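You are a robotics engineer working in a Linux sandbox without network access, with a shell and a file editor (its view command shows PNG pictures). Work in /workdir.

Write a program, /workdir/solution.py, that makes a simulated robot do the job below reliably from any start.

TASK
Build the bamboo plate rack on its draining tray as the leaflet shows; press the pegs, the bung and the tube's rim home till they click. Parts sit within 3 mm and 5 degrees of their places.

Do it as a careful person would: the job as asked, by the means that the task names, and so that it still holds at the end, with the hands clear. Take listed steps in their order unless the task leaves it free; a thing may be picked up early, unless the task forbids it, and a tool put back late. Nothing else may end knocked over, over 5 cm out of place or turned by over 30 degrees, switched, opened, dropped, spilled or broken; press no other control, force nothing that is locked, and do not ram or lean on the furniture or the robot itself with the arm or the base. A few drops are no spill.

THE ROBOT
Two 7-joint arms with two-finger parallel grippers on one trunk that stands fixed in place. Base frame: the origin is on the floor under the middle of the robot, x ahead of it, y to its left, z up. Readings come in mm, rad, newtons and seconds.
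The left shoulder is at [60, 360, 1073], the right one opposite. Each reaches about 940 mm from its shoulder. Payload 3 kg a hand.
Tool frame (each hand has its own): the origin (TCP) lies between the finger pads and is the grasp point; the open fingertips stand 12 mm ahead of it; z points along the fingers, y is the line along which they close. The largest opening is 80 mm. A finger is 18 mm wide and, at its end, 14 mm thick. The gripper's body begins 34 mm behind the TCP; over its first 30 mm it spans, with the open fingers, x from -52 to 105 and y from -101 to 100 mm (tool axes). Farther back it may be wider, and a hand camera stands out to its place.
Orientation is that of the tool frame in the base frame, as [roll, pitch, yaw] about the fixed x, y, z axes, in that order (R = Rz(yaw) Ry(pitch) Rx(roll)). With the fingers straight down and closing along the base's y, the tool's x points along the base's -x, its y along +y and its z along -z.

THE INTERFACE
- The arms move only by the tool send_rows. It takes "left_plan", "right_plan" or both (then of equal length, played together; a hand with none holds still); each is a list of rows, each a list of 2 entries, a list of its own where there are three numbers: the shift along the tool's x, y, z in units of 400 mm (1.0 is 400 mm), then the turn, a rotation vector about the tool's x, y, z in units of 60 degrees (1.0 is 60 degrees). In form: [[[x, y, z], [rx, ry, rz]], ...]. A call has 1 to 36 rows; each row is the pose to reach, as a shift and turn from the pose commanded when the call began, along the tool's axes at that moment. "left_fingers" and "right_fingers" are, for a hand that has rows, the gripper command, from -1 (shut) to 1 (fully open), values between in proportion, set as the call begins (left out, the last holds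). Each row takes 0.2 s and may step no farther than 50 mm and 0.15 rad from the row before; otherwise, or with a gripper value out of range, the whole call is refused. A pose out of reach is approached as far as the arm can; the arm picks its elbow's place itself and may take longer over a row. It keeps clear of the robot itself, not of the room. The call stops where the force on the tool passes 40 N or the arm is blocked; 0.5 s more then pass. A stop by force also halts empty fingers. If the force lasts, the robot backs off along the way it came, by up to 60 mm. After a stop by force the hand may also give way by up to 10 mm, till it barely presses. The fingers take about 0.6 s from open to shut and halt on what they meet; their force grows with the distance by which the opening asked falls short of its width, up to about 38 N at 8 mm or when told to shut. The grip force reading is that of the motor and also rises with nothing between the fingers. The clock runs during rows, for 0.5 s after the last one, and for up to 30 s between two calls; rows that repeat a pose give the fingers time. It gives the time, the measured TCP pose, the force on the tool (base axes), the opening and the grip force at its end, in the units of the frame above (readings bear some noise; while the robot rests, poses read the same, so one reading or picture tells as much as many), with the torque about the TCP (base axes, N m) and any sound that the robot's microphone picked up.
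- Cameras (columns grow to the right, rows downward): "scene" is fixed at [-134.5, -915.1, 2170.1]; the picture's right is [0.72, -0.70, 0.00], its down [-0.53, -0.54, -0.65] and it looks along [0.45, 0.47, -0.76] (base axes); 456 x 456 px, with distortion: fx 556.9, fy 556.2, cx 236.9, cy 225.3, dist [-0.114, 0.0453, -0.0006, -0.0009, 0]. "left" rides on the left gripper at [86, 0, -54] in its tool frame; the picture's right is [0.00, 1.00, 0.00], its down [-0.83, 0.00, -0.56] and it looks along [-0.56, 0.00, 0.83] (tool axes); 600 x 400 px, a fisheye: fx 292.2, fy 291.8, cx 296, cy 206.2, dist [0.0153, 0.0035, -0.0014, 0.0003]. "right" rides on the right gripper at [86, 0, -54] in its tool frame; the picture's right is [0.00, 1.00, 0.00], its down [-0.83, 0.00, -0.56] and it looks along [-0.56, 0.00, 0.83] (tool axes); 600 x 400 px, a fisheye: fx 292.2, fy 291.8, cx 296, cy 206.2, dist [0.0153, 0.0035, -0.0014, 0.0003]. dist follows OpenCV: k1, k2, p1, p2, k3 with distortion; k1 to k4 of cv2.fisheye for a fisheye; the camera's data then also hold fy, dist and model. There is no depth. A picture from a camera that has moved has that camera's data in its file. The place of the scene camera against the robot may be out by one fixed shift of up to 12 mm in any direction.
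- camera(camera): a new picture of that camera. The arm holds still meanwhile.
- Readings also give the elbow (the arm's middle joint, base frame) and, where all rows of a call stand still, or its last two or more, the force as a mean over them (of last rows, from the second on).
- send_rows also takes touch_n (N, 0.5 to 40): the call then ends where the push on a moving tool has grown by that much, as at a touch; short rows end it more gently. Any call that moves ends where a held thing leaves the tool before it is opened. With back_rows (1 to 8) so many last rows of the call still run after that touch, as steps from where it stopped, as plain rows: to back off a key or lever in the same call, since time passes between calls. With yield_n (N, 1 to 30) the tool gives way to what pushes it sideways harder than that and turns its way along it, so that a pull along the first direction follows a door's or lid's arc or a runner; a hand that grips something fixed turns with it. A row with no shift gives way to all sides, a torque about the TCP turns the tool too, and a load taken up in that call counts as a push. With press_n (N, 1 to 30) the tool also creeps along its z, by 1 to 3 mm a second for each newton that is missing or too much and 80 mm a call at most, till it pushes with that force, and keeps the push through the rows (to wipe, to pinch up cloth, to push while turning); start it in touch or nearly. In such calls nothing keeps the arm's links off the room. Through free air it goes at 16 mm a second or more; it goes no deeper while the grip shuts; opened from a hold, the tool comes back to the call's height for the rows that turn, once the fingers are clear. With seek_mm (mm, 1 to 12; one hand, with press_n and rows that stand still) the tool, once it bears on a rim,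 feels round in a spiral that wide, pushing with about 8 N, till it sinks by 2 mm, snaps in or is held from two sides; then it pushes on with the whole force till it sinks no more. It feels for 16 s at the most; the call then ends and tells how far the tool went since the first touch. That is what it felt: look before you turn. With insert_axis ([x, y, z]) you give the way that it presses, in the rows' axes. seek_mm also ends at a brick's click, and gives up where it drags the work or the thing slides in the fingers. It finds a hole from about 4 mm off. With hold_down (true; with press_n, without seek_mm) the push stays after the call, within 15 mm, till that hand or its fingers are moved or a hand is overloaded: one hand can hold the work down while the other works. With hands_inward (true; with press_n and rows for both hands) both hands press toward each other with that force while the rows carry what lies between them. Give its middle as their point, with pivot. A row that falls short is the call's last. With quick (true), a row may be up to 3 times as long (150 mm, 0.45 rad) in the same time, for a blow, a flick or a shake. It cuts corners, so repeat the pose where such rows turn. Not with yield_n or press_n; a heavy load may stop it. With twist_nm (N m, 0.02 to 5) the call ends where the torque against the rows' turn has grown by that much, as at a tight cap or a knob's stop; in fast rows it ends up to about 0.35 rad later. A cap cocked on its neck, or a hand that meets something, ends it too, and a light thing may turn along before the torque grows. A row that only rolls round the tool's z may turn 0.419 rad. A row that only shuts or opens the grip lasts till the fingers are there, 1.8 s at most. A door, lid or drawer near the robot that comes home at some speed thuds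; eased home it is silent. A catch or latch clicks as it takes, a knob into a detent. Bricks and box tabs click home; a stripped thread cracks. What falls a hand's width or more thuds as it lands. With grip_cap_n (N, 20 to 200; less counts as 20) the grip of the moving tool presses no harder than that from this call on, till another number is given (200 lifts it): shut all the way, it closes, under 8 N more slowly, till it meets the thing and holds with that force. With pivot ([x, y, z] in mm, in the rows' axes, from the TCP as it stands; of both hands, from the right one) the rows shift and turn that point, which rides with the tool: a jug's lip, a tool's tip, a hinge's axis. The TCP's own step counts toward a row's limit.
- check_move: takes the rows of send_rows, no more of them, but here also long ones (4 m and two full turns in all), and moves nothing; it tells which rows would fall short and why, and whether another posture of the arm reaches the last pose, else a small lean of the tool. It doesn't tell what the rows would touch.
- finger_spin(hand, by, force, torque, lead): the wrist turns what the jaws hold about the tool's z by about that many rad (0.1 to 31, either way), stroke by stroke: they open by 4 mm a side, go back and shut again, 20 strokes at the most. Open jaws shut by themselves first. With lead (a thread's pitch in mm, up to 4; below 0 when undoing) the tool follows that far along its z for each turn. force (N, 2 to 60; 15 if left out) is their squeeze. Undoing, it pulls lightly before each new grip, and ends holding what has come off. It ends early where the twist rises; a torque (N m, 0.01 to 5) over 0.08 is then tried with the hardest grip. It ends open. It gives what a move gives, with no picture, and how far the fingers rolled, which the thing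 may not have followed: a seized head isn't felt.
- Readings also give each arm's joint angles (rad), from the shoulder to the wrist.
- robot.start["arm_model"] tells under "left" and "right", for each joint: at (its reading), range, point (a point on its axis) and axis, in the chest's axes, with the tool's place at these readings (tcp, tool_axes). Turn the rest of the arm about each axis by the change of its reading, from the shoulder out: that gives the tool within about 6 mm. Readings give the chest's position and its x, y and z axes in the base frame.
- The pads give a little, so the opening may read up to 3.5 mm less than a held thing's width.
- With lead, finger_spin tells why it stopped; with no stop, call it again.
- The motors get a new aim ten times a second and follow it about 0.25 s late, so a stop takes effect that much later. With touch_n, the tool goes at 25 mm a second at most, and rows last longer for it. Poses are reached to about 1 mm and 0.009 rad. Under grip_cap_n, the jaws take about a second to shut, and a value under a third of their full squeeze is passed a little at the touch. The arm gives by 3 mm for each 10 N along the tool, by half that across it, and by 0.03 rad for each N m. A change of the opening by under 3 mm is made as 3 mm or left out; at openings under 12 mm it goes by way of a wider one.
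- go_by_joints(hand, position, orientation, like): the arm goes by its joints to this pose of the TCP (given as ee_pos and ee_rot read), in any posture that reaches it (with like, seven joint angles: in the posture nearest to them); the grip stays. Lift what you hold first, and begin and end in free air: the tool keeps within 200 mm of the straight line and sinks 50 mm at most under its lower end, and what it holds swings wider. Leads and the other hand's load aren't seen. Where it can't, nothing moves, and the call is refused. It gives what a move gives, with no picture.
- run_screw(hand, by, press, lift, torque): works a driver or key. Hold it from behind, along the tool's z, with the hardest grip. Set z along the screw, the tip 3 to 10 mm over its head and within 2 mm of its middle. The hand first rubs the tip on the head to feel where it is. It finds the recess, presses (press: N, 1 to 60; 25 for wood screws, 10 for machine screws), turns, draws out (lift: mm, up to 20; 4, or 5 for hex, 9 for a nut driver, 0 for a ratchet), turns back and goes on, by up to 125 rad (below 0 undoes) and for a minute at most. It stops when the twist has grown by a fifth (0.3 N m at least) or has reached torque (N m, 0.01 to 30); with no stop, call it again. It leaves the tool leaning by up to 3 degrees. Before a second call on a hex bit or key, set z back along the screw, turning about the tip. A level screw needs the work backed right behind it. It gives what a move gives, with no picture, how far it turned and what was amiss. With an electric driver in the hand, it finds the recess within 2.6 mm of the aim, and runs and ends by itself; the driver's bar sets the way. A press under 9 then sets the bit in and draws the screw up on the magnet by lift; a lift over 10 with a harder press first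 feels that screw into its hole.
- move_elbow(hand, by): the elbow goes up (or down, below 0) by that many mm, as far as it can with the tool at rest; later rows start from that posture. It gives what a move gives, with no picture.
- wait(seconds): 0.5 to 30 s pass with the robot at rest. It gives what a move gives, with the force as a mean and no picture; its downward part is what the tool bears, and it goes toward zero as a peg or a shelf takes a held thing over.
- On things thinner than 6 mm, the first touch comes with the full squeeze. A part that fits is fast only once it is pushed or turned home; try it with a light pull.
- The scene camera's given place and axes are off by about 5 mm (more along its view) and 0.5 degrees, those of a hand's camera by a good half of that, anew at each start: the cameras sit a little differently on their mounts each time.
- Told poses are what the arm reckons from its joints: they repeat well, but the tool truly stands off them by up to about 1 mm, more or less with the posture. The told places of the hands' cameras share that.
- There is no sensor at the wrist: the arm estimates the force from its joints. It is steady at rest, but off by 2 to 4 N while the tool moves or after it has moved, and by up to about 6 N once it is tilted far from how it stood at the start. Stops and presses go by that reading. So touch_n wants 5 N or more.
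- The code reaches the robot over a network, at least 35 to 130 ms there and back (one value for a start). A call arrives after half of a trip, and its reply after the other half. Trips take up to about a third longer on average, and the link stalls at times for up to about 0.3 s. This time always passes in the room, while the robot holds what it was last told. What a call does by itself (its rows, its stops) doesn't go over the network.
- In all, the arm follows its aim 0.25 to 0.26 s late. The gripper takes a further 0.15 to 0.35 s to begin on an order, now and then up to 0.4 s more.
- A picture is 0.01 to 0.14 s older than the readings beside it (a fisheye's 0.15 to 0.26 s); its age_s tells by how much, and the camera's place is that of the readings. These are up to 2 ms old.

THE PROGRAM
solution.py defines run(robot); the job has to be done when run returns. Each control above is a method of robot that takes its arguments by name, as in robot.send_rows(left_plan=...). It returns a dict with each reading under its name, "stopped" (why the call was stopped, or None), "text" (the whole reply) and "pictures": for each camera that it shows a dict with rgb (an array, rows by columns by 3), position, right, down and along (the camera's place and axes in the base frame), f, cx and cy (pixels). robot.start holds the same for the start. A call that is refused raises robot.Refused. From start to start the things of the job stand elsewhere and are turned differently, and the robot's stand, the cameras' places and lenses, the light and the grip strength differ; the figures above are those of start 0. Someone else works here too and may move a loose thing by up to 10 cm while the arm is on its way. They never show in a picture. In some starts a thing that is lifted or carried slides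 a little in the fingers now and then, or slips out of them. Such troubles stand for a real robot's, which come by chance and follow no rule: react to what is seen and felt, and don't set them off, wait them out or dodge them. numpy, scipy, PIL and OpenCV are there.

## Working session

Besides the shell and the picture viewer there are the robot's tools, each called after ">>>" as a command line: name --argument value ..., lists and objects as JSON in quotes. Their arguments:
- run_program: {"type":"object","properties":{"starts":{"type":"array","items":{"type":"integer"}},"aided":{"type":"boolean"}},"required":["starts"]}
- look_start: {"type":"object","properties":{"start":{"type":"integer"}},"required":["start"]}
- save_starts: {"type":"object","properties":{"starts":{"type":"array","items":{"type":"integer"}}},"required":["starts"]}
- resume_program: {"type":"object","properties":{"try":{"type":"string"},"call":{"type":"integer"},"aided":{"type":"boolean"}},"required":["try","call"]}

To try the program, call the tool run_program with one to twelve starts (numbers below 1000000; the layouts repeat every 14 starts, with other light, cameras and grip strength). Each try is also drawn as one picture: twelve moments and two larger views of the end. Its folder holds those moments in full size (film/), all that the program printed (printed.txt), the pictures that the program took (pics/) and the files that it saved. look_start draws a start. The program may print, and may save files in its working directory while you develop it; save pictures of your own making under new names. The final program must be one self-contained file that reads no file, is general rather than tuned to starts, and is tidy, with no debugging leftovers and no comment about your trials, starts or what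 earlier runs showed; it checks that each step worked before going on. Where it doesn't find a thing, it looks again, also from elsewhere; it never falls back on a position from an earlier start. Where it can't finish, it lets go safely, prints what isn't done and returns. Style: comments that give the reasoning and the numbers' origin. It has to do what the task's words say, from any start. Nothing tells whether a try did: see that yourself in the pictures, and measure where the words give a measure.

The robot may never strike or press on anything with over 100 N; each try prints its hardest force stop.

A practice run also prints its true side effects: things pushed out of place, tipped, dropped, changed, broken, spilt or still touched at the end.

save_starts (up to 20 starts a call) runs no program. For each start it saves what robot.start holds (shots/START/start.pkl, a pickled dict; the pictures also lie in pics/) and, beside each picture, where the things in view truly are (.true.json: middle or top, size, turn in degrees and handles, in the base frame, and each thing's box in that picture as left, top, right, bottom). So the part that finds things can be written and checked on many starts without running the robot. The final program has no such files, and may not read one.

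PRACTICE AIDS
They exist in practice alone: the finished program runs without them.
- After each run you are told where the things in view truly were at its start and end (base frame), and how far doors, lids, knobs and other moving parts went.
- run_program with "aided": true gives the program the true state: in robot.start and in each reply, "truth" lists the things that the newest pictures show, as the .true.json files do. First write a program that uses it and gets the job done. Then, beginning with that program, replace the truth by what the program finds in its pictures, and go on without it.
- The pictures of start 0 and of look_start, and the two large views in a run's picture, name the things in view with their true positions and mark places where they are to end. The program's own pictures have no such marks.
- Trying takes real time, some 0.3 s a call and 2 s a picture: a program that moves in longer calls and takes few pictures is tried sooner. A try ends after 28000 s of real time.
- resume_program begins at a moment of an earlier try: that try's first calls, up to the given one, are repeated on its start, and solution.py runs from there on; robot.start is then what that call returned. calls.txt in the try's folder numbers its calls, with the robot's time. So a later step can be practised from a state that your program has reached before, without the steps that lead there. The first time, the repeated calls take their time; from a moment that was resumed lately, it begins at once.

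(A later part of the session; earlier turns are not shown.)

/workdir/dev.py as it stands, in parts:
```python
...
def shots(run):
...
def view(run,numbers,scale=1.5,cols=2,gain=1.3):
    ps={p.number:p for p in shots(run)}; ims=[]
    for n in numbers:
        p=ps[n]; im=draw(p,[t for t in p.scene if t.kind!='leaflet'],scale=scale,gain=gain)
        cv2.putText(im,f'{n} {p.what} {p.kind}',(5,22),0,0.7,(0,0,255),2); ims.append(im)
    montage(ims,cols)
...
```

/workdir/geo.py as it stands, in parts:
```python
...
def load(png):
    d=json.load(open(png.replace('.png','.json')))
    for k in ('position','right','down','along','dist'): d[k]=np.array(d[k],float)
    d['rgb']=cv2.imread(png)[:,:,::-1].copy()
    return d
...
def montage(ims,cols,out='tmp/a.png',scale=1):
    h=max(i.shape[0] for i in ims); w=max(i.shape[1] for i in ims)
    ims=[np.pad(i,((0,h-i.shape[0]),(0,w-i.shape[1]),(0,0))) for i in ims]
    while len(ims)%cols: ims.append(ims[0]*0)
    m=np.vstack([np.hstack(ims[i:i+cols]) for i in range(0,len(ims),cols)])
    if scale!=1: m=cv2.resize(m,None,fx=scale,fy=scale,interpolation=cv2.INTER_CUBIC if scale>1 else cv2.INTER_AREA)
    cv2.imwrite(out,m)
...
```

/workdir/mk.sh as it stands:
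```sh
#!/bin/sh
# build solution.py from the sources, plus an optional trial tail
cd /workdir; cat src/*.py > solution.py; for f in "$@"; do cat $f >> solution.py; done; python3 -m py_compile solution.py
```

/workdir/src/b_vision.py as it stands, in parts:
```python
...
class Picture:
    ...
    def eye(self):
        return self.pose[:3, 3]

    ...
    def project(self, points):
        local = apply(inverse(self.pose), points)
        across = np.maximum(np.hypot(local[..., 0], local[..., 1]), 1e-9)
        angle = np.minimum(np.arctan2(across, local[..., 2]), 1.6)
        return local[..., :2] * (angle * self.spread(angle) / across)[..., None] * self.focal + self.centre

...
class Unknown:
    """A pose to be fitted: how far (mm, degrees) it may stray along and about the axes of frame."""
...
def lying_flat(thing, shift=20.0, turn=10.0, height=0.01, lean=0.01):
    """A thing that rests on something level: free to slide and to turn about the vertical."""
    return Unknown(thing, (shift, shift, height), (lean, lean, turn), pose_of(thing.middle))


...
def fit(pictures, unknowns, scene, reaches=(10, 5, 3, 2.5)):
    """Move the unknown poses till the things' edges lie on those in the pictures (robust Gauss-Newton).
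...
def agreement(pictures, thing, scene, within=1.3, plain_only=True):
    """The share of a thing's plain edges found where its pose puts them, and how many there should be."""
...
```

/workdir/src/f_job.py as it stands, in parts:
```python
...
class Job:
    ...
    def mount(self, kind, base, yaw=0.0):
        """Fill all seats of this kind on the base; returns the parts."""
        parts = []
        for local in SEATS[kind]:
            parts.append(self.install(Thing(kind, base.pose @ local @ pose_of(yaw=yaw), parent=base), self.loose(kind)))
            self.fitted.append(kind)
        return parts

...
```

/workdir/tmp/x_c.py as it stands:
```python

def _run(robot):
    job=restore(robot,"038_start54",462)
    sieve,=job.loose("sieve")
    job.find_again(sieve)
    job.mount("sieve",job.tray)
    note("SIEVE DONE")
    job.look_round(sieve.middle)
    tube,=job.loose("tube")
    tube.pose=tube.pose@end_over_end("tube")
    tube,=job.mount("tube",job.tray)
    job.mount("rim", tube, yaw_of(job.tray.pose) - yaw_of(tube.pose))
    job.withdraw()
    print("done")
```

View /workdir/tmp/a.png

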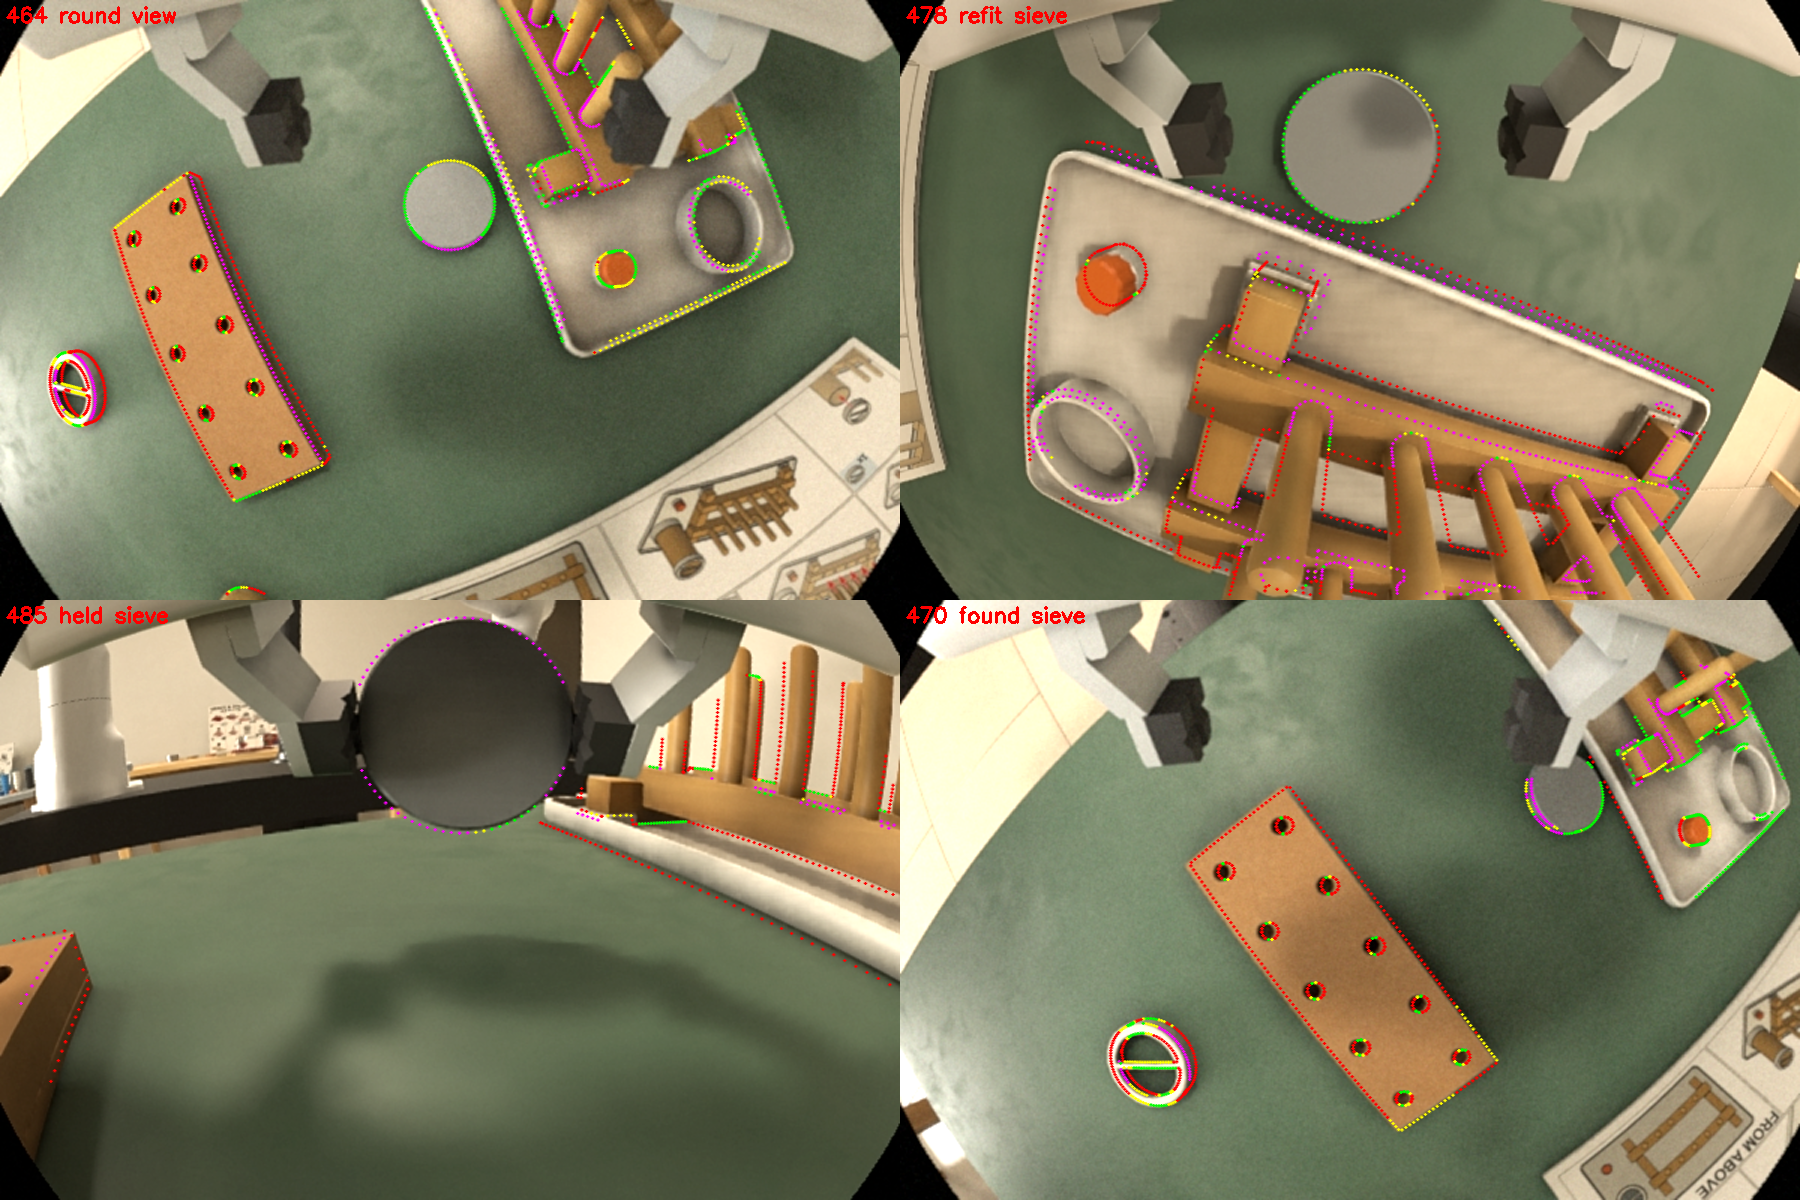

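```bash
cd /workdir && sed -n 12,34p runs/042_start54/log.txt | cut -c1-190; cat runs/042_start54/pics/532_right.json | head -c 700; cat > tmp/t_a.py <<'EOF'
from dev import *
S=shots('042_start54'); p=[s for s in S if s.number==478][0]
print(p.mount.local)
tray=p.scene[0]
u=Unknown(p.sway,5,2,np.eye(4)); fit([p],[u],[],(3,))
u=[Unknown(p.sway,5,2,np.eye(4)),lying_flat(tray,0.01,0.01)]
fit([p],u,p.scene,(16,10,6,4,3)); print(u[0].twist[:3],np.degrees(u[0].twist[3:]),agreement([p],tray,p.scene), p.told[:3,:3]@u[0].twist[:3])
for s in shots('038_start54')[:1]: print(s.mount.local)
EOF
./py tmp/t_a.py
```

```text
   fits sieve ((0.87 140.44) (0.80 137.70) (0.87 137.07) (0.84 134.33) (0.81 129.72) (0.85 132.99) (0.79 145.36))
   fits sieve ((0.86 134.79) (0.59 134.03) (0.87 138.47) (0.87 135.66))
   votes (1.20 0.96 0.78 0.47)
found sieve ((sieve True)) [764.02 -39.66 744.5 ] [-0. -0. -1.] pic470
plan sieve right 10.91 [-77.15  50.     0.  ] [150. -35.   0.] [ 1.83  2.38 -7.5 ] [660. -80. 767.] [0.61 0.79 0.  ] False
   #471 t1139.2 send l n20  p[678.6 148.5 946.5] F[-1.5 -0.4 -1.4] q3=0.49 gap80.0 
   #472 t1143.8 send l n20  p[660.1 499.9 990.1] F[-1.2 -0.3 -1.2] q3=0.07 gap80.0 
   #473 t1145.0 send r n3  p[ 659.1 -499.7  990.5] F[ 0.3 -2.8 -0.7] q3=-0.80 gap68.4 
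   #474 t1145.8 send r n1  p[ 659.8 -500.1  989.6] F[ 0.5 -2.3 -0.8] q3=-0.80 gap68.4 
   #475 t1148.0 go_b r n0 {'hand': 'right'} p[ 660.1 -500.3  989.9] F[-0.3 -0.4 -2.2] q3=-0.01 gap68.4 
   #476 t1152.8 send r n20 {'fingers': 0.7} p[764.4 -42.2 891.1] F[ 0.1 -0.4 -2.3] q3=0.23 gap68.4 
   #477 t1155.0 send r n8 {'fingers': 0.7} p[764.5 -41.9 802.4] F[ 0.8 -1.  -0.8] q3=0.34 gap68.4 
   fits sieve ((0.95 80.32))
refit sieve True ([-0.14 -5.19  0.  ] [ 0. -0. -0.]) pic478
   #479 t1156.2 send r n2  p[766.7 -37.4 789. ] F[ 0.7 -1.3 -0.2] q3=0.34 gap68.4 
   #480 t1158.7 send r n9 {'touch_n': 10} p[766.6 -37.5 756.8] F[ 0.3 -0.7  0.2] q3=0.34 gap68.4 
   #481 t1160.7 send r n5 {'fingers': -1.0} p[766.5 -37.5 756.7] F[ 0.2 -0.7  0. ] q3=0.34 gap52.6 
gripped 52.60 ([ 0.38 -0.14  0.14] [-0.05  0.13 -0.03])
   #482 t1166.5 send r n20  p[722.  -59.2 825.1] F[ 0.3 -1.8 -0.2] q3=0.17 gap52.6 
   #483 t1171.2 send r n20  p[668.6 -84.6 795. ] F[ 0.7 -1.3 -1. ] q3=0.82 gap52.6 
   #484 t1172.0 send r n1  p[668.6 -84.8 795. ] F[ 0.4 -1.3 -1. ] q3=0.82 gap52.6 
   fits sieve ((0.00 0.00))
held sieve 0.00 ([0.35 0.69 0.09] [-0.03  0.02 -0.  ]) pic485
{"position": [762.1, -27.3, 903.6], "right": [0.9754, 0.2204, 0.0008], "down": [0.2121, -0.9379, -0.2744], "along": [-0.0597, 0.2678, -0.9616], "f": 292.2, "cx": 296.0, "cy": 206.2, "fy": 291.8, "dist": [0.0153, 0.0035, -0.0014, 0.0003], "model": "fisheye", "age_s": 0.232}[[ 1.    0.01  0.01  2.43]
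 [-0.01  1.    0.    0.71]
 [-0.01 -0.    1.    1.66]
 [ 0.    0.    0.    1.  ]]
[-1.94  4.19 -1.17] [ 0.02 -0.49 -0.12] (np.float64(0.9556589471432735), np.float64(155.27398272520085)) [-0.93 -4.67 -0.03]
[[ 1.    0.01  0.01  2.43]
 [-0.01  1.    0.    0.71]
 [-0.01 -0.    1.    1.66]
 [ 0.    0.    0.    1.  ]]
```

```bash
cd /workdir && grep -E "^(refit|plan)" runs/038_start54/log.txt | sed -E 's/ +/ /g' | cut -c1-75 | awk '/^plan/{printf "\n%s %s %s %s %s | ",$2,$3,$5,$6,$7} /^refit/{printf "%s %s %s %s %s; ",$2,$4,$5,$6,$7}' | cut -c1-170; echo; python3 - <<'EOF'
import pickle,numpy as np
np.set_printoptions(precision=2,suppress=True)
from scipy.spatial.transform import Rotation as R
s=pickle.load(open('/workdir/runs/038_start54/shots.pkl','rb'))
for k,m in s[0]['mounts'].items(): print(k,m[:3,3],np.degrees(R.from_matrix(m[:3,:3]).as_rotvec()))
for k,p,par in s[0]['scene'][:16]: print(k,p[:3,3],end='; ')
EOF
```

```text
tray ([-0.29 -1.76 -0. ]; tray ([ 0.3 -1.17 -0.; 
bung left [-195. 34. -0.] | bung ([-1.75 -1.75 0. ]; tray ([ 0.06 -0.5 -0.; 
foot left [-15.7 -0. -0. | foot ([ 0.31 -1.26 -0.; tray ([-1.09 0.31 0. ]; tray ([0.49 0.06 0. ]; 
foot left [-15.11 0. -0. | foot ([ 0.31 -1.86 -0.; tray ([ 0.12 -1.76 0.; tray ([ 0.17 -0.21 -0.; 
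rail left [3.59 0. 0. | rail ([-0.36 -1.78 -0. ]; tray ([-0.22 1.29 -0. ]; tray ([ 0.7 -0.17 -0.; 
rail left [14.71 -0. 0. | rail ([-0.43 -1.76 -0. ]; 
rail left [-165.62 40. -0. | rail ([ 0.38 -0.09 0.; 
rail left [50.15 40. -0. | rail ([1.33 0.74 0. ]; 
rail right [ 90.16 -50. | rail ([ 0. 0.9 -4.07]; 
rail left [-150.16 -0. 0. | rail ([-0.06 0.28 -0. ]; tray ([-0.67 0.5 -0. ]; tray ([-0.14 0.04 -0. ]; 
peg left [-197.15 27. -0. | holder ([-1.34 -1.49 -0. ]; tray ([ 1.08 -0.25 -0.; 
peg right [132.99 20. -0. | holder ([ 1.26 1.86 -0.; tray ([3.05 3.67 0. ]; 
peg right [148.17 20. -0. | holder ([ 0.45 -0.13 -0.; tray ([-0.38 -0.36 -0. ]; 
peg right [148.13 20. -0. | holder ([ 0.2 0.47 -0.; tray ([-0.13 0.55 -0. ]; 
peg right [148.01 20. -0. | holder ([-0.03 -0.11 -0. ]; tray ([-0.48 0.37 -0. ]; 
peg right [178.06 20. -0. | holder ([ 0.53 0.54 -0.; tray ([ 0.72 -0.24 -0.; 
peg right [163.13 20. -0. | holder ([-0.44 0.27 -0. ]; tray ([-0.89 -0.15 0. ]; 
peg right [-2.08 0. 0. | holder ([-0.2 1.89 -0. ]; tray ([-0.68 2.01 0. ]; 
peg right [-2.07 0. 0. | holder ([-0.16 0.73 -0. ]; tray ([ 0.59 0.6 -0.; 
peg right [162.89 20. -0. | holder ([ 0.56 -0.73 -0.; tray ([ 0.54 -1.86 -0.; 
sieve right [180.01 34. 0. | sieve ([ 1.25 -0.16 -0.; 
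sieve left [-165. 27. 0.] | sieve ([-0.96 -2.05 -0. ]; tray ([-1.66 -4.23 -0. ]; 
sieve right [65.33 -0. -0. | sieve ([ 0.89 -2.08 0.; 
sieve left [-165. 20. 0.] | sieve ([-2.15 2.86 -0. ]; tray ([0.41 0.33 0. ]; 
tube right [165.02 50. -0. | tube ([ 0.6 -0.23 -0.; 
tube left [-180. 20. 0.] | tube ([-1.5 -2. -0. ]; tray ([-0.31 -0.59 -0. ]; tray ([0.05 0.58 0. ]; 
rim right [72.51 0. 0. | rim ([1.3 1.58 0. ]; 
rim left [-165. 20. 0.] | rim ([-1.13 -4.69 0. ]; tray ([ 0.03 -0.86 -0.; 

left [ 0.05 -4.22 -3.68] [-0.39  0.16 -0.4 ]
right [2.43 0.71 1.66] [-0.08  0.56 -0.31]
tray [763.77  91.89 740.  ]; leaflet [984.   0. 740.]; tube [ 958.71 -328.14  740.  ]; holder [ 757.96 -224.15  740.  ]; peg [ 669.2  -242.83  744.  ]; peg [ 670.85 -198.86  744.  ]; peg [ 713.17 -244.49  744.  ]; peg [ 714.82 -200.52  744.  ]; peg [ 757.14 -246.14  744.  ]; peg [ 758.79 -202.17  744.  ]; peg [ 801.1  -247.79  744.  ]; peg [ 802.76 -203.82  744.  ]; peg [ 845.07 -249.45  744.  ]; peg [ 846.73 -205.48  744.  ]; rail [795.66 483.32 740.  ]; rail [815.4  408.06 740.  ]; 
```

```bash
cd /workdir && ls runs/038_start54 tmp/*.py | tr '\n' ' '; grep -l take_stock tmp/*.py *.py; for r in runs/03[6-9]_* runs/040_*; do python3 - "$r" <<'EOF'
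import pickle,sys,re,numpy as np
from scipy.spatial.transform import Rotation as R
np.set_printoptions(precision=1,suppress=True)
r=sys.argv[1]
try: s=pickle.load(open(r+'/shots.pkl','rb'))[0]
except Exception: sys.exit()
if s['what']!='surveyed': sys.exit()
d=[np.hypot(*map(float,re.sub(r'[\[\]()]',' ',l).split()[3:5])) for l in open(r+'/log.txt') if l.startswith('refit tray True')]
print(r[5:],*[(m[:3,3],np.degrees(R.from_matrix(m[:3,:3]).as_rotvec())) for m in s['mounts'].values()],'tray refits med %.1f max %.1f'%(np.median(d),np.max(d)))
EOF
done | sed 's/array//g; s/[(),]//g; s/  */ /g'
```

```text
tmp/corpus.py tmp/dd.py tmp/drop.py tmp/e1.py tmp/e2.py tmp/e3.py tmp/e4.py tmp/e5.py tmp/e6.py tmp/ed.py tmp/exp1.py tmp/exp2.py tmp/exp3.py tmp/exp4.py tmp/final.py tmp/log.py tmp/resume.py tmp/soft.py tmp/survey.py tmp/t1.py tmp/t2.py tmp/t3.py tmp/t4.py tmp/t5.py tmp/t6.py tmp/t7.py tmp/t8.py tmp/t9.py tmp/t_a.py tmp/t_b.py tmp/t_dots.py tmp/t_drag.py tmp/t_dry.py tmp/t_fall.py tmp/t_fing.py tmp/t_flip.py tmp/t_gone.py tmp/t_hand.py tmp/t_held.py tmp/t_lean.py tmp/t_loc.py tmp/t_moved.py tmp/t_moves.py tmp/t_p.py tmp/t_plan2.py tmp/t_s.py tmp/t_survey.py tmp/t_v.py tmp/t_vote.py tmp/x_a.py tmp/x_b.py tmp/x_c.py  runs/038_start54: calls.txt film film.png log.txt pics printed.txt shots.pkl solution.py tmp/final.py
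tmp/t_survey.py
solution.py
036_start32 [ 0.6 -2.4 2.6] [ 0.1 -0. -0.4] [0.6 0.9 4. ] [-0.1 -0.1 -0.2] tray refits med 1.4 max 3.6
036_start38 [-0.3 0.4 1.1] [-0.3 -0.2 0.2] [-0.2 -2.7 -0.2] [-0.3 -0.1 0.2] tray refits med 0.7 max 3.5
036_start39 [-1.2 0.4 0.9] [ 0.1 -0.1 -0.1] [ 2.1 1.1 -1. ] [-0.3 -0.1 0.3] tray refits med 1.0 max 3.8
036_start54 [ 0.1 -4.2 -3.6] [-0.4 0.2 -0.4] [2.5 0.8 1.7] [-0.1 0.5 -0.3] tray refits med 0.9 max 2.1
038_start46 [-0.1 -0.6 1.3] [-0.1 -0.2 0.3] [-2.5 -0.8 -0.3] [-0. 0. 0.1] tray refits med 0.7 max 4.3
038_start53 [ 4.2 -3.4 1.1] [-0.1 0.3 -0.1] [ 1.5 -2.2 -0.4] [ 0.1 0.1 -0.2] tray refits med 1.1 max 3.1
038_start54 [ 0.1 -4.2 -3.7] [-0.4 0.2 -0.4] [2.4 0.7 1.7] [-0.1 0.6 -0.3] tray refits med 0.8 max 4.8
038_start68 [ 2. -1.1 0.3] [-0.4 0. -0.2] [ 1.3 3.3 -0.3] [ 0.1 -0. -0. ] tray refits med 1.0 max 2.2
039_start41 [-0.5 -0.4 4.4] [ 0. 0.1 -0.2] [ 1.2 0.9 -0.4] [-0.1 0.3 -0.4] tray refits med 0.8 max 4.2
039_start42 [ 1.3 -0.7 2.5] [-0.3 0.1 0.2] [ 0.3 -1.6 -3.8] [-0.3 0.1 0.1] tray refits med 1.2 max 5.4
039_start43 [-2. 3.3 0.5] [-0.2 0.1 -0.3] [ 1.8 -0.5 1.6] [ 0.1 -0. 0. ] tray refits med 0.9 max 3.0
039_start44 [-0.8 0.2 0.2] [0.1 0.1 0.2] [-1. -1.7 -2.2] [-0.4 -0.1 0.3] tray refits med 0.7 max 3.9
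039_start45 [3. 0.1 2.5] [ 0.3 -0.1 -0.2] [-2.9 0.8 -1.7] [-0.1 0.1 -0.4] tray refits med 0.9 max 4.9
039_start47 [2.3 2.2 5.7] [-0. -0. -0.1] [-3.2 0.4 1. ] [ 0.1 0.2 -0.1] tray refits med 0.7 max 3.7
039_start48 [ 0.9 -1.1 -1.4] [ 0.3 -0. 0.3] [2.2 1.6 4.9] [-0.1 -0. 0.5] tray refits med 0.8 max 3.4
039_start49 [-1.7 -3. -1.2] [-0.1 0.1 0.1] [-2.9 -4.4 0.4] [-0.1 0. -0. ] tray refits med 0.7 max 3.2
040_start50 [ 2.7 -2.1 2.7] [-0.2 0.1 -0.1] [-0.1 -0.3 -8.5] [-0.1 0.3 -0.4] tray refits med 0.9 max 5.9
040_start51 [4.3 0.9 0.6] [ 0.2 0.2 -0.3] [-1.1 -0.9 -0. ] [-0.1 0.1 0.1] tray refits med 0.8 max 4.4
040_start52 [-0.2 -2.3 -1.6] [-0. -0.2 -0. ] [-2. -3.3 1.1] [-0.2 0. 0. ] tray refits med 0.5 max 3.6
040_start55 [ 0.6 -1.8 -2.7] [-0.1 -0.1 0.1] [-1.1 -0.7 1.6] [-0. 0. -0.1] tray refits med 0.8 max 5.6
040_start56 [2.3 3.4 2. ] [ 0. -0. 0.1] [ 1.5 -0.6 0.8] [-0.1 -0.1 0.1] tray refits med 1.7 max 4.0
040_start57 [3.4 0.8 1.9] [-0.3 -0. 0.1] [ 1.6 -1.2 -4.9] [0.1 0.2 0.4] tray refits med 0.8 max 4.0
040_start58 [-0.1 -0.5 3.4] [-0.1 -0.3 0.4] [-0.5 -0.6 5.9] [ 0.1 -0.3 0.1] tray refits med 1.2 max 3.6
040_start59 [-1.3 -4.6 -5.7] [-0.3 0. 0.1] [-2.5 -0.7 0.6] [-0.2 0.2 0.1] tray refits med 0.6 max 2.2
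040_start60 [2.2 1.1 1.3] [ 0.1 0.2 -0.1] [1.1 0.9 0.2] [-0.2 0.3 -0.1] tray refits med 1.0 max 3.6
040_start61 [0.4 1. 1.6] [-0.1 -0.2 -0.1] [-3. 0.3 4.3] [-0.2 -0. 0.3] tray refits med 0.6 max 4.0
```

```bash
cd /workdir && ./mk.sh tmp/log.py tmp/resume.py tmp/x_c.py
```

```text
(no output)
```

>>> resume_program --try "038_start54" --call 462

```text
start 54: the program ran to its end; ended at 2061 s after 402 calls; force stops 7, the hardest at 49 N; side effects: none; picture: runs/043_start54/film.png
truly, at the start (base frame, mm): draining tray middle [764.0, 93.0, 751.0], turned -8.0 degrees; rack foot middle [636.0, 330.0, 752.0], turned -16.0 degrees; rack rail middle [816.0, 408.0, 751.0], turned -177.0 degrees; rack foot middle [876.0, 313.0, 752.0], turned 165.0 degrees; rack rail middle [797.0, 484.0, 751.0], turned 15.0 degrees; drain sieve middle [921.0, -418.0, 744.0], turned -144.0 degrees; chopstick tube middle [957.0, -329.0, 792.0], turned 111.0 degrees; rack peg middle [670.0, -199.0, 784.0], turned -92.0 degrees; rack peg middle [714.0, -201.0, 784.0], turned -92.0 degrees; rack peg middle [758.0, -203.0, 784.0], turned -92.0 degrees; rack peg middle [802.0, -204.0, 784.0], turned -92.0 degrees; rack peg middle [845.0, -206.0, 784.0], turned -92.0 degrees; rack peg middle [668.0, -243.0, 784.0], turned -92.0 degrees; rack peg middle [712.0, -245.0, 784.0], turned -92.0 degrees; rack peg middle [756.0, -247.0, 784.0], turned -92.0 degrees; rack peg middle [800.0, -248.0, 784.0], turned -92.0 degrees
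truly, at the end (base frame, mm): draining tray middle [735.0, 99.0, 751.0], turned -9.0 degrees; rack foot middle [602.0, 119.0, 756.0], turned -98.0 degrees; rack rail middle [703.0, 143.0, 765.0], turned 172.0 degrees; rack foot middle [792.0, 91.0, 756.0], turned 81.0 degrees; rack rail middle [691.0, 67.0, 765.0], turned 172.0 degrees; drain sieve middle [862.0, 114.0, 748.0], turned -11.0 degrees; chopstick tube middle [861.0, 114.0, 805.0], turned -144.0 degrees; rack peg middle [774.0, 132.0, 804.0], turned -68.0 degrees; rack peg middle [739.0, 137.0, 804.0], turned -23.0 degrees; rack peg middle [703.0, 143.0, 804.0], turned -68.0 degrees; rack peg middle [667.0, 148.0, 804.0], turned -84.0 degrees; rack peg middle [632.0, 153.0, 804.0], turned -99.0 degrees; rack peg middle [763.0, 56.0, 804.0], turned -83.0 degrees; rack peg middle [727.0, 61.0, 804.0], turned -68.0 degrees; rack peg middle [692.0, 67.0, 804.0], turned -99.0 degrees; rack peg middle [656.0, 72.0, 804.0], turned -99.0 degrees
CRASH ^^^^^^^^^^^^^^^^^^^^^^^^^^^^^^^^^^^^^^^^^^^^^^^^^^^^^^^^^^^^^^^^
  File "solution.py", line 2228, in install
    self.put_in(plan)
    ~~~~~~~~~~~^^^^^^
  File "solution.py", line 2187, in put_in
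    raise Trouble(f"the {part.kind} does not sit right")
<run_path>.Trouble: the rim does not sit right
```

```bash
cd /workdir && ./lg 043 170 | grep -vE "^ (view|fits|trace)|^round|^sight|^refit tray" | head -90
```

```text
 votes (1.23 1.02 0.86 0.44)
found sieve ((sieve True)) [763.97 -39.57 744.5 ] [-0. -0. -1.] pic470
plan sieve right 10.92 [-77.75 50. -0. ] [150. -35. 0.] [1.8 2.4 -7.5] [660. -80. 767.] [0.6 0.8 0. ] False
refit sieve True ([0.41 -5.18 0. ] [0. -0. 0.]) pic478
gripped 52.60 ([-0.02 -0.12 0.13] [-0.05 0.02 -0.27])
held sieve 0.00 ([-0.12 0.94 0.11] [-0.04 0.01 -0. ]) pic485
 #486 t1173.7 send r n19 {'touch_n': 6} p[668.3 -84.4 769.3] F[0.3 1.5 2. ] q3=0.80 gap52.6 row 15: TOUCH
down sieve -1.90 ([-0.93 -0.83 2.24] [3.7 -3.07 0.09])
 votes (-0.00 0.03 0.08 -0.00)
found sieve ((sieve True)) [667.12 -70.64 766.98] [1. 0. -0.] pic500
plan sieve right 5.72 [-29.3 -35. -0. ] [-60. 43. -0.] [3. 0. 10.5] [660. -80. 744.5] [0. 0. 1.] False
refit sieve True ([-0. 0.74 0.1 ] [-0.01 -0. 0. ]) pic504
gripped 52.80 ([-0.18 0.19 -0.38] [0.01 -0.18 -0.28])
held sieve 1.00 ([-0.87 2.32 -0.17] [0.03 0.02 -0.02]) pic509
 #510 t1240.8 send r n19 {'touch_n': 6} p[659.4 -82.6 755.4] F[1.1 -0.9 0.1] q3=0.18 gap52.8 row 16: TOUCH
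down sieve -1.61 ([-0.02 0.29 4. ] [-0.1 -11.89 -0.18])
 votes (1.24 0.76 0.98 1.08)
found sieve ((sieve True)) [660.24 -79.54 744.5 ] [-0. 0. 1.] pic523
plan sieve left 0.64 [-165.01 20. -0. ] [-158.47 20. 0.01] [0. 0. 18.35] [859.47 112.91 748. ] [0. -0. 1.] True
refit sieve True ([1.18 -3.38 0. ] [-0. -0. -0.]) pic528
gripped 52.00 ([0.43 0.16 -0.11] [-0.16 -0.06 0.19])
held sieve 0.42 ([0.38 -0.44 -0.11] [-0.05 -0. 0. ]) pic534
tap sieve -0.31 [0. 0.] [0.16 0.51]
 #544 t1319.8 send l n9 {'touch_n': 10} p[865.5 113.8 767.9] F[-0.9 0.1 -0.3] q3=0.34 gap0.0 row 8: TOUCH
pressed sieve 10 1.05 0
SIEVE DONE
plan tube right 9.64 [11.57 -50. -0. ] [90. 40. -0.] [2.95 -0.6 0. ] [620. -520. 767.] [0.98 -0.2 -0. ] False
refit tube True ([-1.2 1.48 0. ] [0. -0. 0.]) pic557
gripped 52.50 ([0.29 0.31 -0.04] [0.09 0.21 0.05])
held tube 0.86 ([1.9 -0.14 -0.38] [0.32 -0.23 0. ]) pic563
 #564 t1367.4 send r n20 {'touch_n': 6} p[620.5 -468.1 767.5] F[0.4 -1.8 1.7] q3=0.35 gap52.4 row 14: TOUCH
down tube -0.83 ([-0.93 -0.39 0.03] [0.21 0.16 0.05])
 votes ()
found tube ((tube True)) [620.17 -519.36 767. ] [0.98 -0.2 0. ] pic576
plan tube right 4.62 [-89.75 50. -0. ] [-60. -40. 0.] [2.95 -0.6 96.25] [660. -520. 792.5] [-0. 0. 1.] False
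refit tube True ([-0.19 -0.95 -1.8 ] [-0.06 0.01 -0. ]) pic580
gripped 53.10 ([0.26 0.29 0.31] [-0.24 -0.1 0.08])
held tube 0.76 ([-1.9 -1.86 0.06] [0.13 0.21 0.02]) pic586
 #587 t1422.5 send r n19 {'touch_n': 6} p[656.4 -517.4 835.3] F[-0.8 -4. -0.6] q3=-0.64 gap53.0 row 15: TOUCH
down tube -0.49 ([-0.2 -0.16 -0.49] [0.04 0.06 0.08])
 votes ()
found tube ((tube True)) [659.18 -520.35 792.5 ] [0. -0. 1.] pic600
plan tube right 2.07 [131.99 -0. -0. ] [135. -0. 0.] [0. 0. 92.] [579.99 -39.99 792.5 ] [0. 0. 1.] False
refit tube True ([0.8 0.46 -0. ] [-0. -0. -0.]) pic602
gripped 53.40 ([-0.3 -0.38 0.1 ] [-0.21 0.06 -0.11])
held tube 0.83 ([0.8 -1.1 -0.99] [0.3 -0.34 0. ]) pic608
 #609 t1467.8 send r n19 {'touch_n': 6} p[579.6 -41.1 831.7] F[0.8 -1.6 0.7] q3=0.54 gap53.4 row 14: TOUCH
down tube -1.19 ([-0.37 -0.33 -1.19] [-0.11 -0.11 -0.08])
plan tube left 0.07 [-180. 20. 0.] [-173.51 20. 0.01] [0. 0. 94.35] [860.19 112.97 805. ] [-0. 0. 1.] True
refit tube True ([-1.84 3.52 -0. ] [-0. -0. -0.]) pic616
gripped 53.40 ([0.17 0.31 -0.2 ] [0.01 -0. -0.27])
held tube 0.83 ([-0.64 1.49 -1.36] [0.18 -0.03 0. ]) pic622
 #627 t1512.5 send l n16 {'touch_n': 7} p[859.9 113.5 848.3] F[0.4 2.1 1.6] q3=0.39 gap53.4 row 16: TOUCH
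tap tube 1.15 [0. 0.] [0.31 0.04]
placed tube 1.30 ([-0.06 -0.22 -0.83] [-0.5 0.12 -0. ]) 0.60 pic630
plan rim right 2.60 [72.51 0. 0. ] [15. 0. 0.] [0. 0. 14.] [580.01 -40. 746. ] [0. 0. 1.] False
refit rim True ([1.02 1.66 0. ] [0. -0. 0.03]) pic634
gripped 58.30 ([0.08 -0.61 0.1 ] [-0.09 0.11 -0.15])
held rim 0.84 ([-0.72 1.21 0.2 ] [0.16 -0.08 0.1 ]) pic640
 #641 t1545.8 send r n19 {'touch_n': 6} p[581.4 -41.5 753.7] F[0.6 -0.1 0.1] q3=0.11 gap58.3 row 14: TOUCH
down rim 0.00 ([0.62 0.31 0. ] [0.1 -0.1 -0.18])
plan rim left 0.59 [-165. 20. 0.] [-173.43 20. 0.01] [0. 0. 16.35] [858.56 114.18 854.5 ] [0. -0. 1.] True
refit rim True ([-0.81 -4.35 0. ] [-0. 0. -0.03]) pic647
gripped 58.20 ([-0.65 0.14 -0.71] [-0.2 -0.18 0.29])
held rim 0.94 ([-0.01 -1.15 0.42] [0. -0.02 0.09]) pic654
 #659 t1591.3 send l n15 {'touch_n': 7} p[858.4 114.3 865.6] F[-2.8 0.3 0.9] q3=0.45 gap58.2 row 15: TOUCH
tap rim 0.30 [0. 0.] [0.29 -0.23]
 #660 t1594.2 send l n11 {'touch_n': 15} p[858.9 114.1 865.7] F[-2.3 0. 2.4] q3=0.45 gap58.2 row 11: TOUCH
pressed rim 15 0.40 0
pressed rim 24 -0.50 0
 #666 t1613.2 send l n16 {'touch_n': 24} p[864.2 112.9 877. ] F[-1. 1.5 2.4] q3=0.47 gap46.1 row 16: TOUCH
pressed rim 24 2.15 0
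 #668 t1618.9 send l n3 {'touch_n': 36} p[866.6 113. 876.9] F[0.1 -0.9 4. ] q3=0.46 gap46.3 stops so far: 1, the hardest at 49 N | row 1: the force on the tool passed its
pressed rim 36 2.05 0
 #669 t1620.3 send l n4 p[866.8 112.8 919.9] F[-0.4 0.8 -0.9] q3=0.48 gap46.1 stops so far: 1, the hardest at 49 N
TROUBLE the rim does not sit right
 #670 t1621.8 send l n4 p[866.6 112.6 964.8] F[-1.7 -1.2 -0.8] q3=0.50 gap46.1 stops so far: 1, the hardest at 49 N
 #671 t1624.2 send l n7 {'fingers': 1.0} p[869.2 113.4 910.3] F[1.1 -2.6 0.1] q3=0.51 gap80.0 stops so far: 1, the hardest at 49 N
 #673 t1626.5 send l n8 {'fingers': 1.0} p[788.7 233.5 910.3] F[0.5 -3.2 0.6] q3=0.40 gap80.0 stops so far: 1, the hardest at 49 N
 #675 t1628.9 send l n8 {'fingers': 1.0} p[698.7 114.1 910.5] F[0.8 -1.2 0.8] q3=0.36 gap80.0 stops so far: 1, the hardest at 49 N
 #677 t1631.2 send l n8 {'fingers': 1.0} p[788.6 -6.7 910.4] F[1. -0.5 0.7] q3=0.52 gap80.0 stops so far: 1, the hardest at 49 N
 votes ()
found rim ((rim True)) [858.76 113.42 854.5 ] [0. -0. 1.] pic678
plan rim left 2.05 [-143.47 50. 0.02] [-143.47 50. 0.02] [0. 0. 16.61] [858.76 113.42 854.5 ] [0. -0. 1.] True
 #679 t1639.8 send l n20 {'fingers': 0.85} p[858.8 113.7 909.9] F[-0.8 0.9 1. ] q3=0.16 gap74.0 stops so far: 1, the hardest at 49 N
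 #680 t1641.4 send l n5 {'fingers': 0.85} p[858.7 113.2 910.2] F[0. -1.1 -1.4] q3=-0.00 gap74.0 stops so far: 1, the hardest at 49 N
 #682 t1642.9 send l n2 p[860. 113. 897.7] F[0.3 -1.3 -0.4] q3=-0.01 gap74.0 stops so far: 1, the hardest at 49 N
 #683 t1645.3 send l n9 {'touch_n': 10} p[860.3 112.6 865.2] F[1.1 -1.4 -0.6] q3=-0.02 gap74.0 stops so far: 1, the hardest at 49 N
 #684 t1647.3 send l n5 {'fingers': -1.0} p[860.3 112.8 865. ] F[1. -1.4 -0.7] q3=-0.02 gap58.7 stops so far: 1, the hardest at 49 N
gripped 58.70 ([0.21 0.09 0.42] [0.13 0.02 -0.17])
```

```bash
cd /workdir && cat > tmp/t_a.py <<'EOF'
from dev import *
ps={p.number:p for p in shots('043_start54')}; ims=[]
for n in (557,563,572,580,602,616):
    p=ps[n]; tube=[t for t in p.scene if t.kind=='tube'][0]
    px=p.project(tube.points); c=(px.min(0)+px.max(0))/2; h=max(np.ptp(px,axis=0).max()/2+15,40)
    M=np.float32([[300/h,0,300-c[0]*300/h],[0,300/h,300-c[1]*300/h]])
    im=cv2.warpAffine(np.clip(p.rgb[:,:,::-1]*1.3,0,255).astype(np.uint8),M,(600,600),flags=cv2.INTER_CUBIC)[::-1,::-1].copy()
    cv2.putText(im,f'{n} {p.what}',(5,22),0,0.7,(0,0,255),2); ims.append(im)
montage(ims,3)
EOF
./py tmp/t_a.py
```

```text
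(no output)
```

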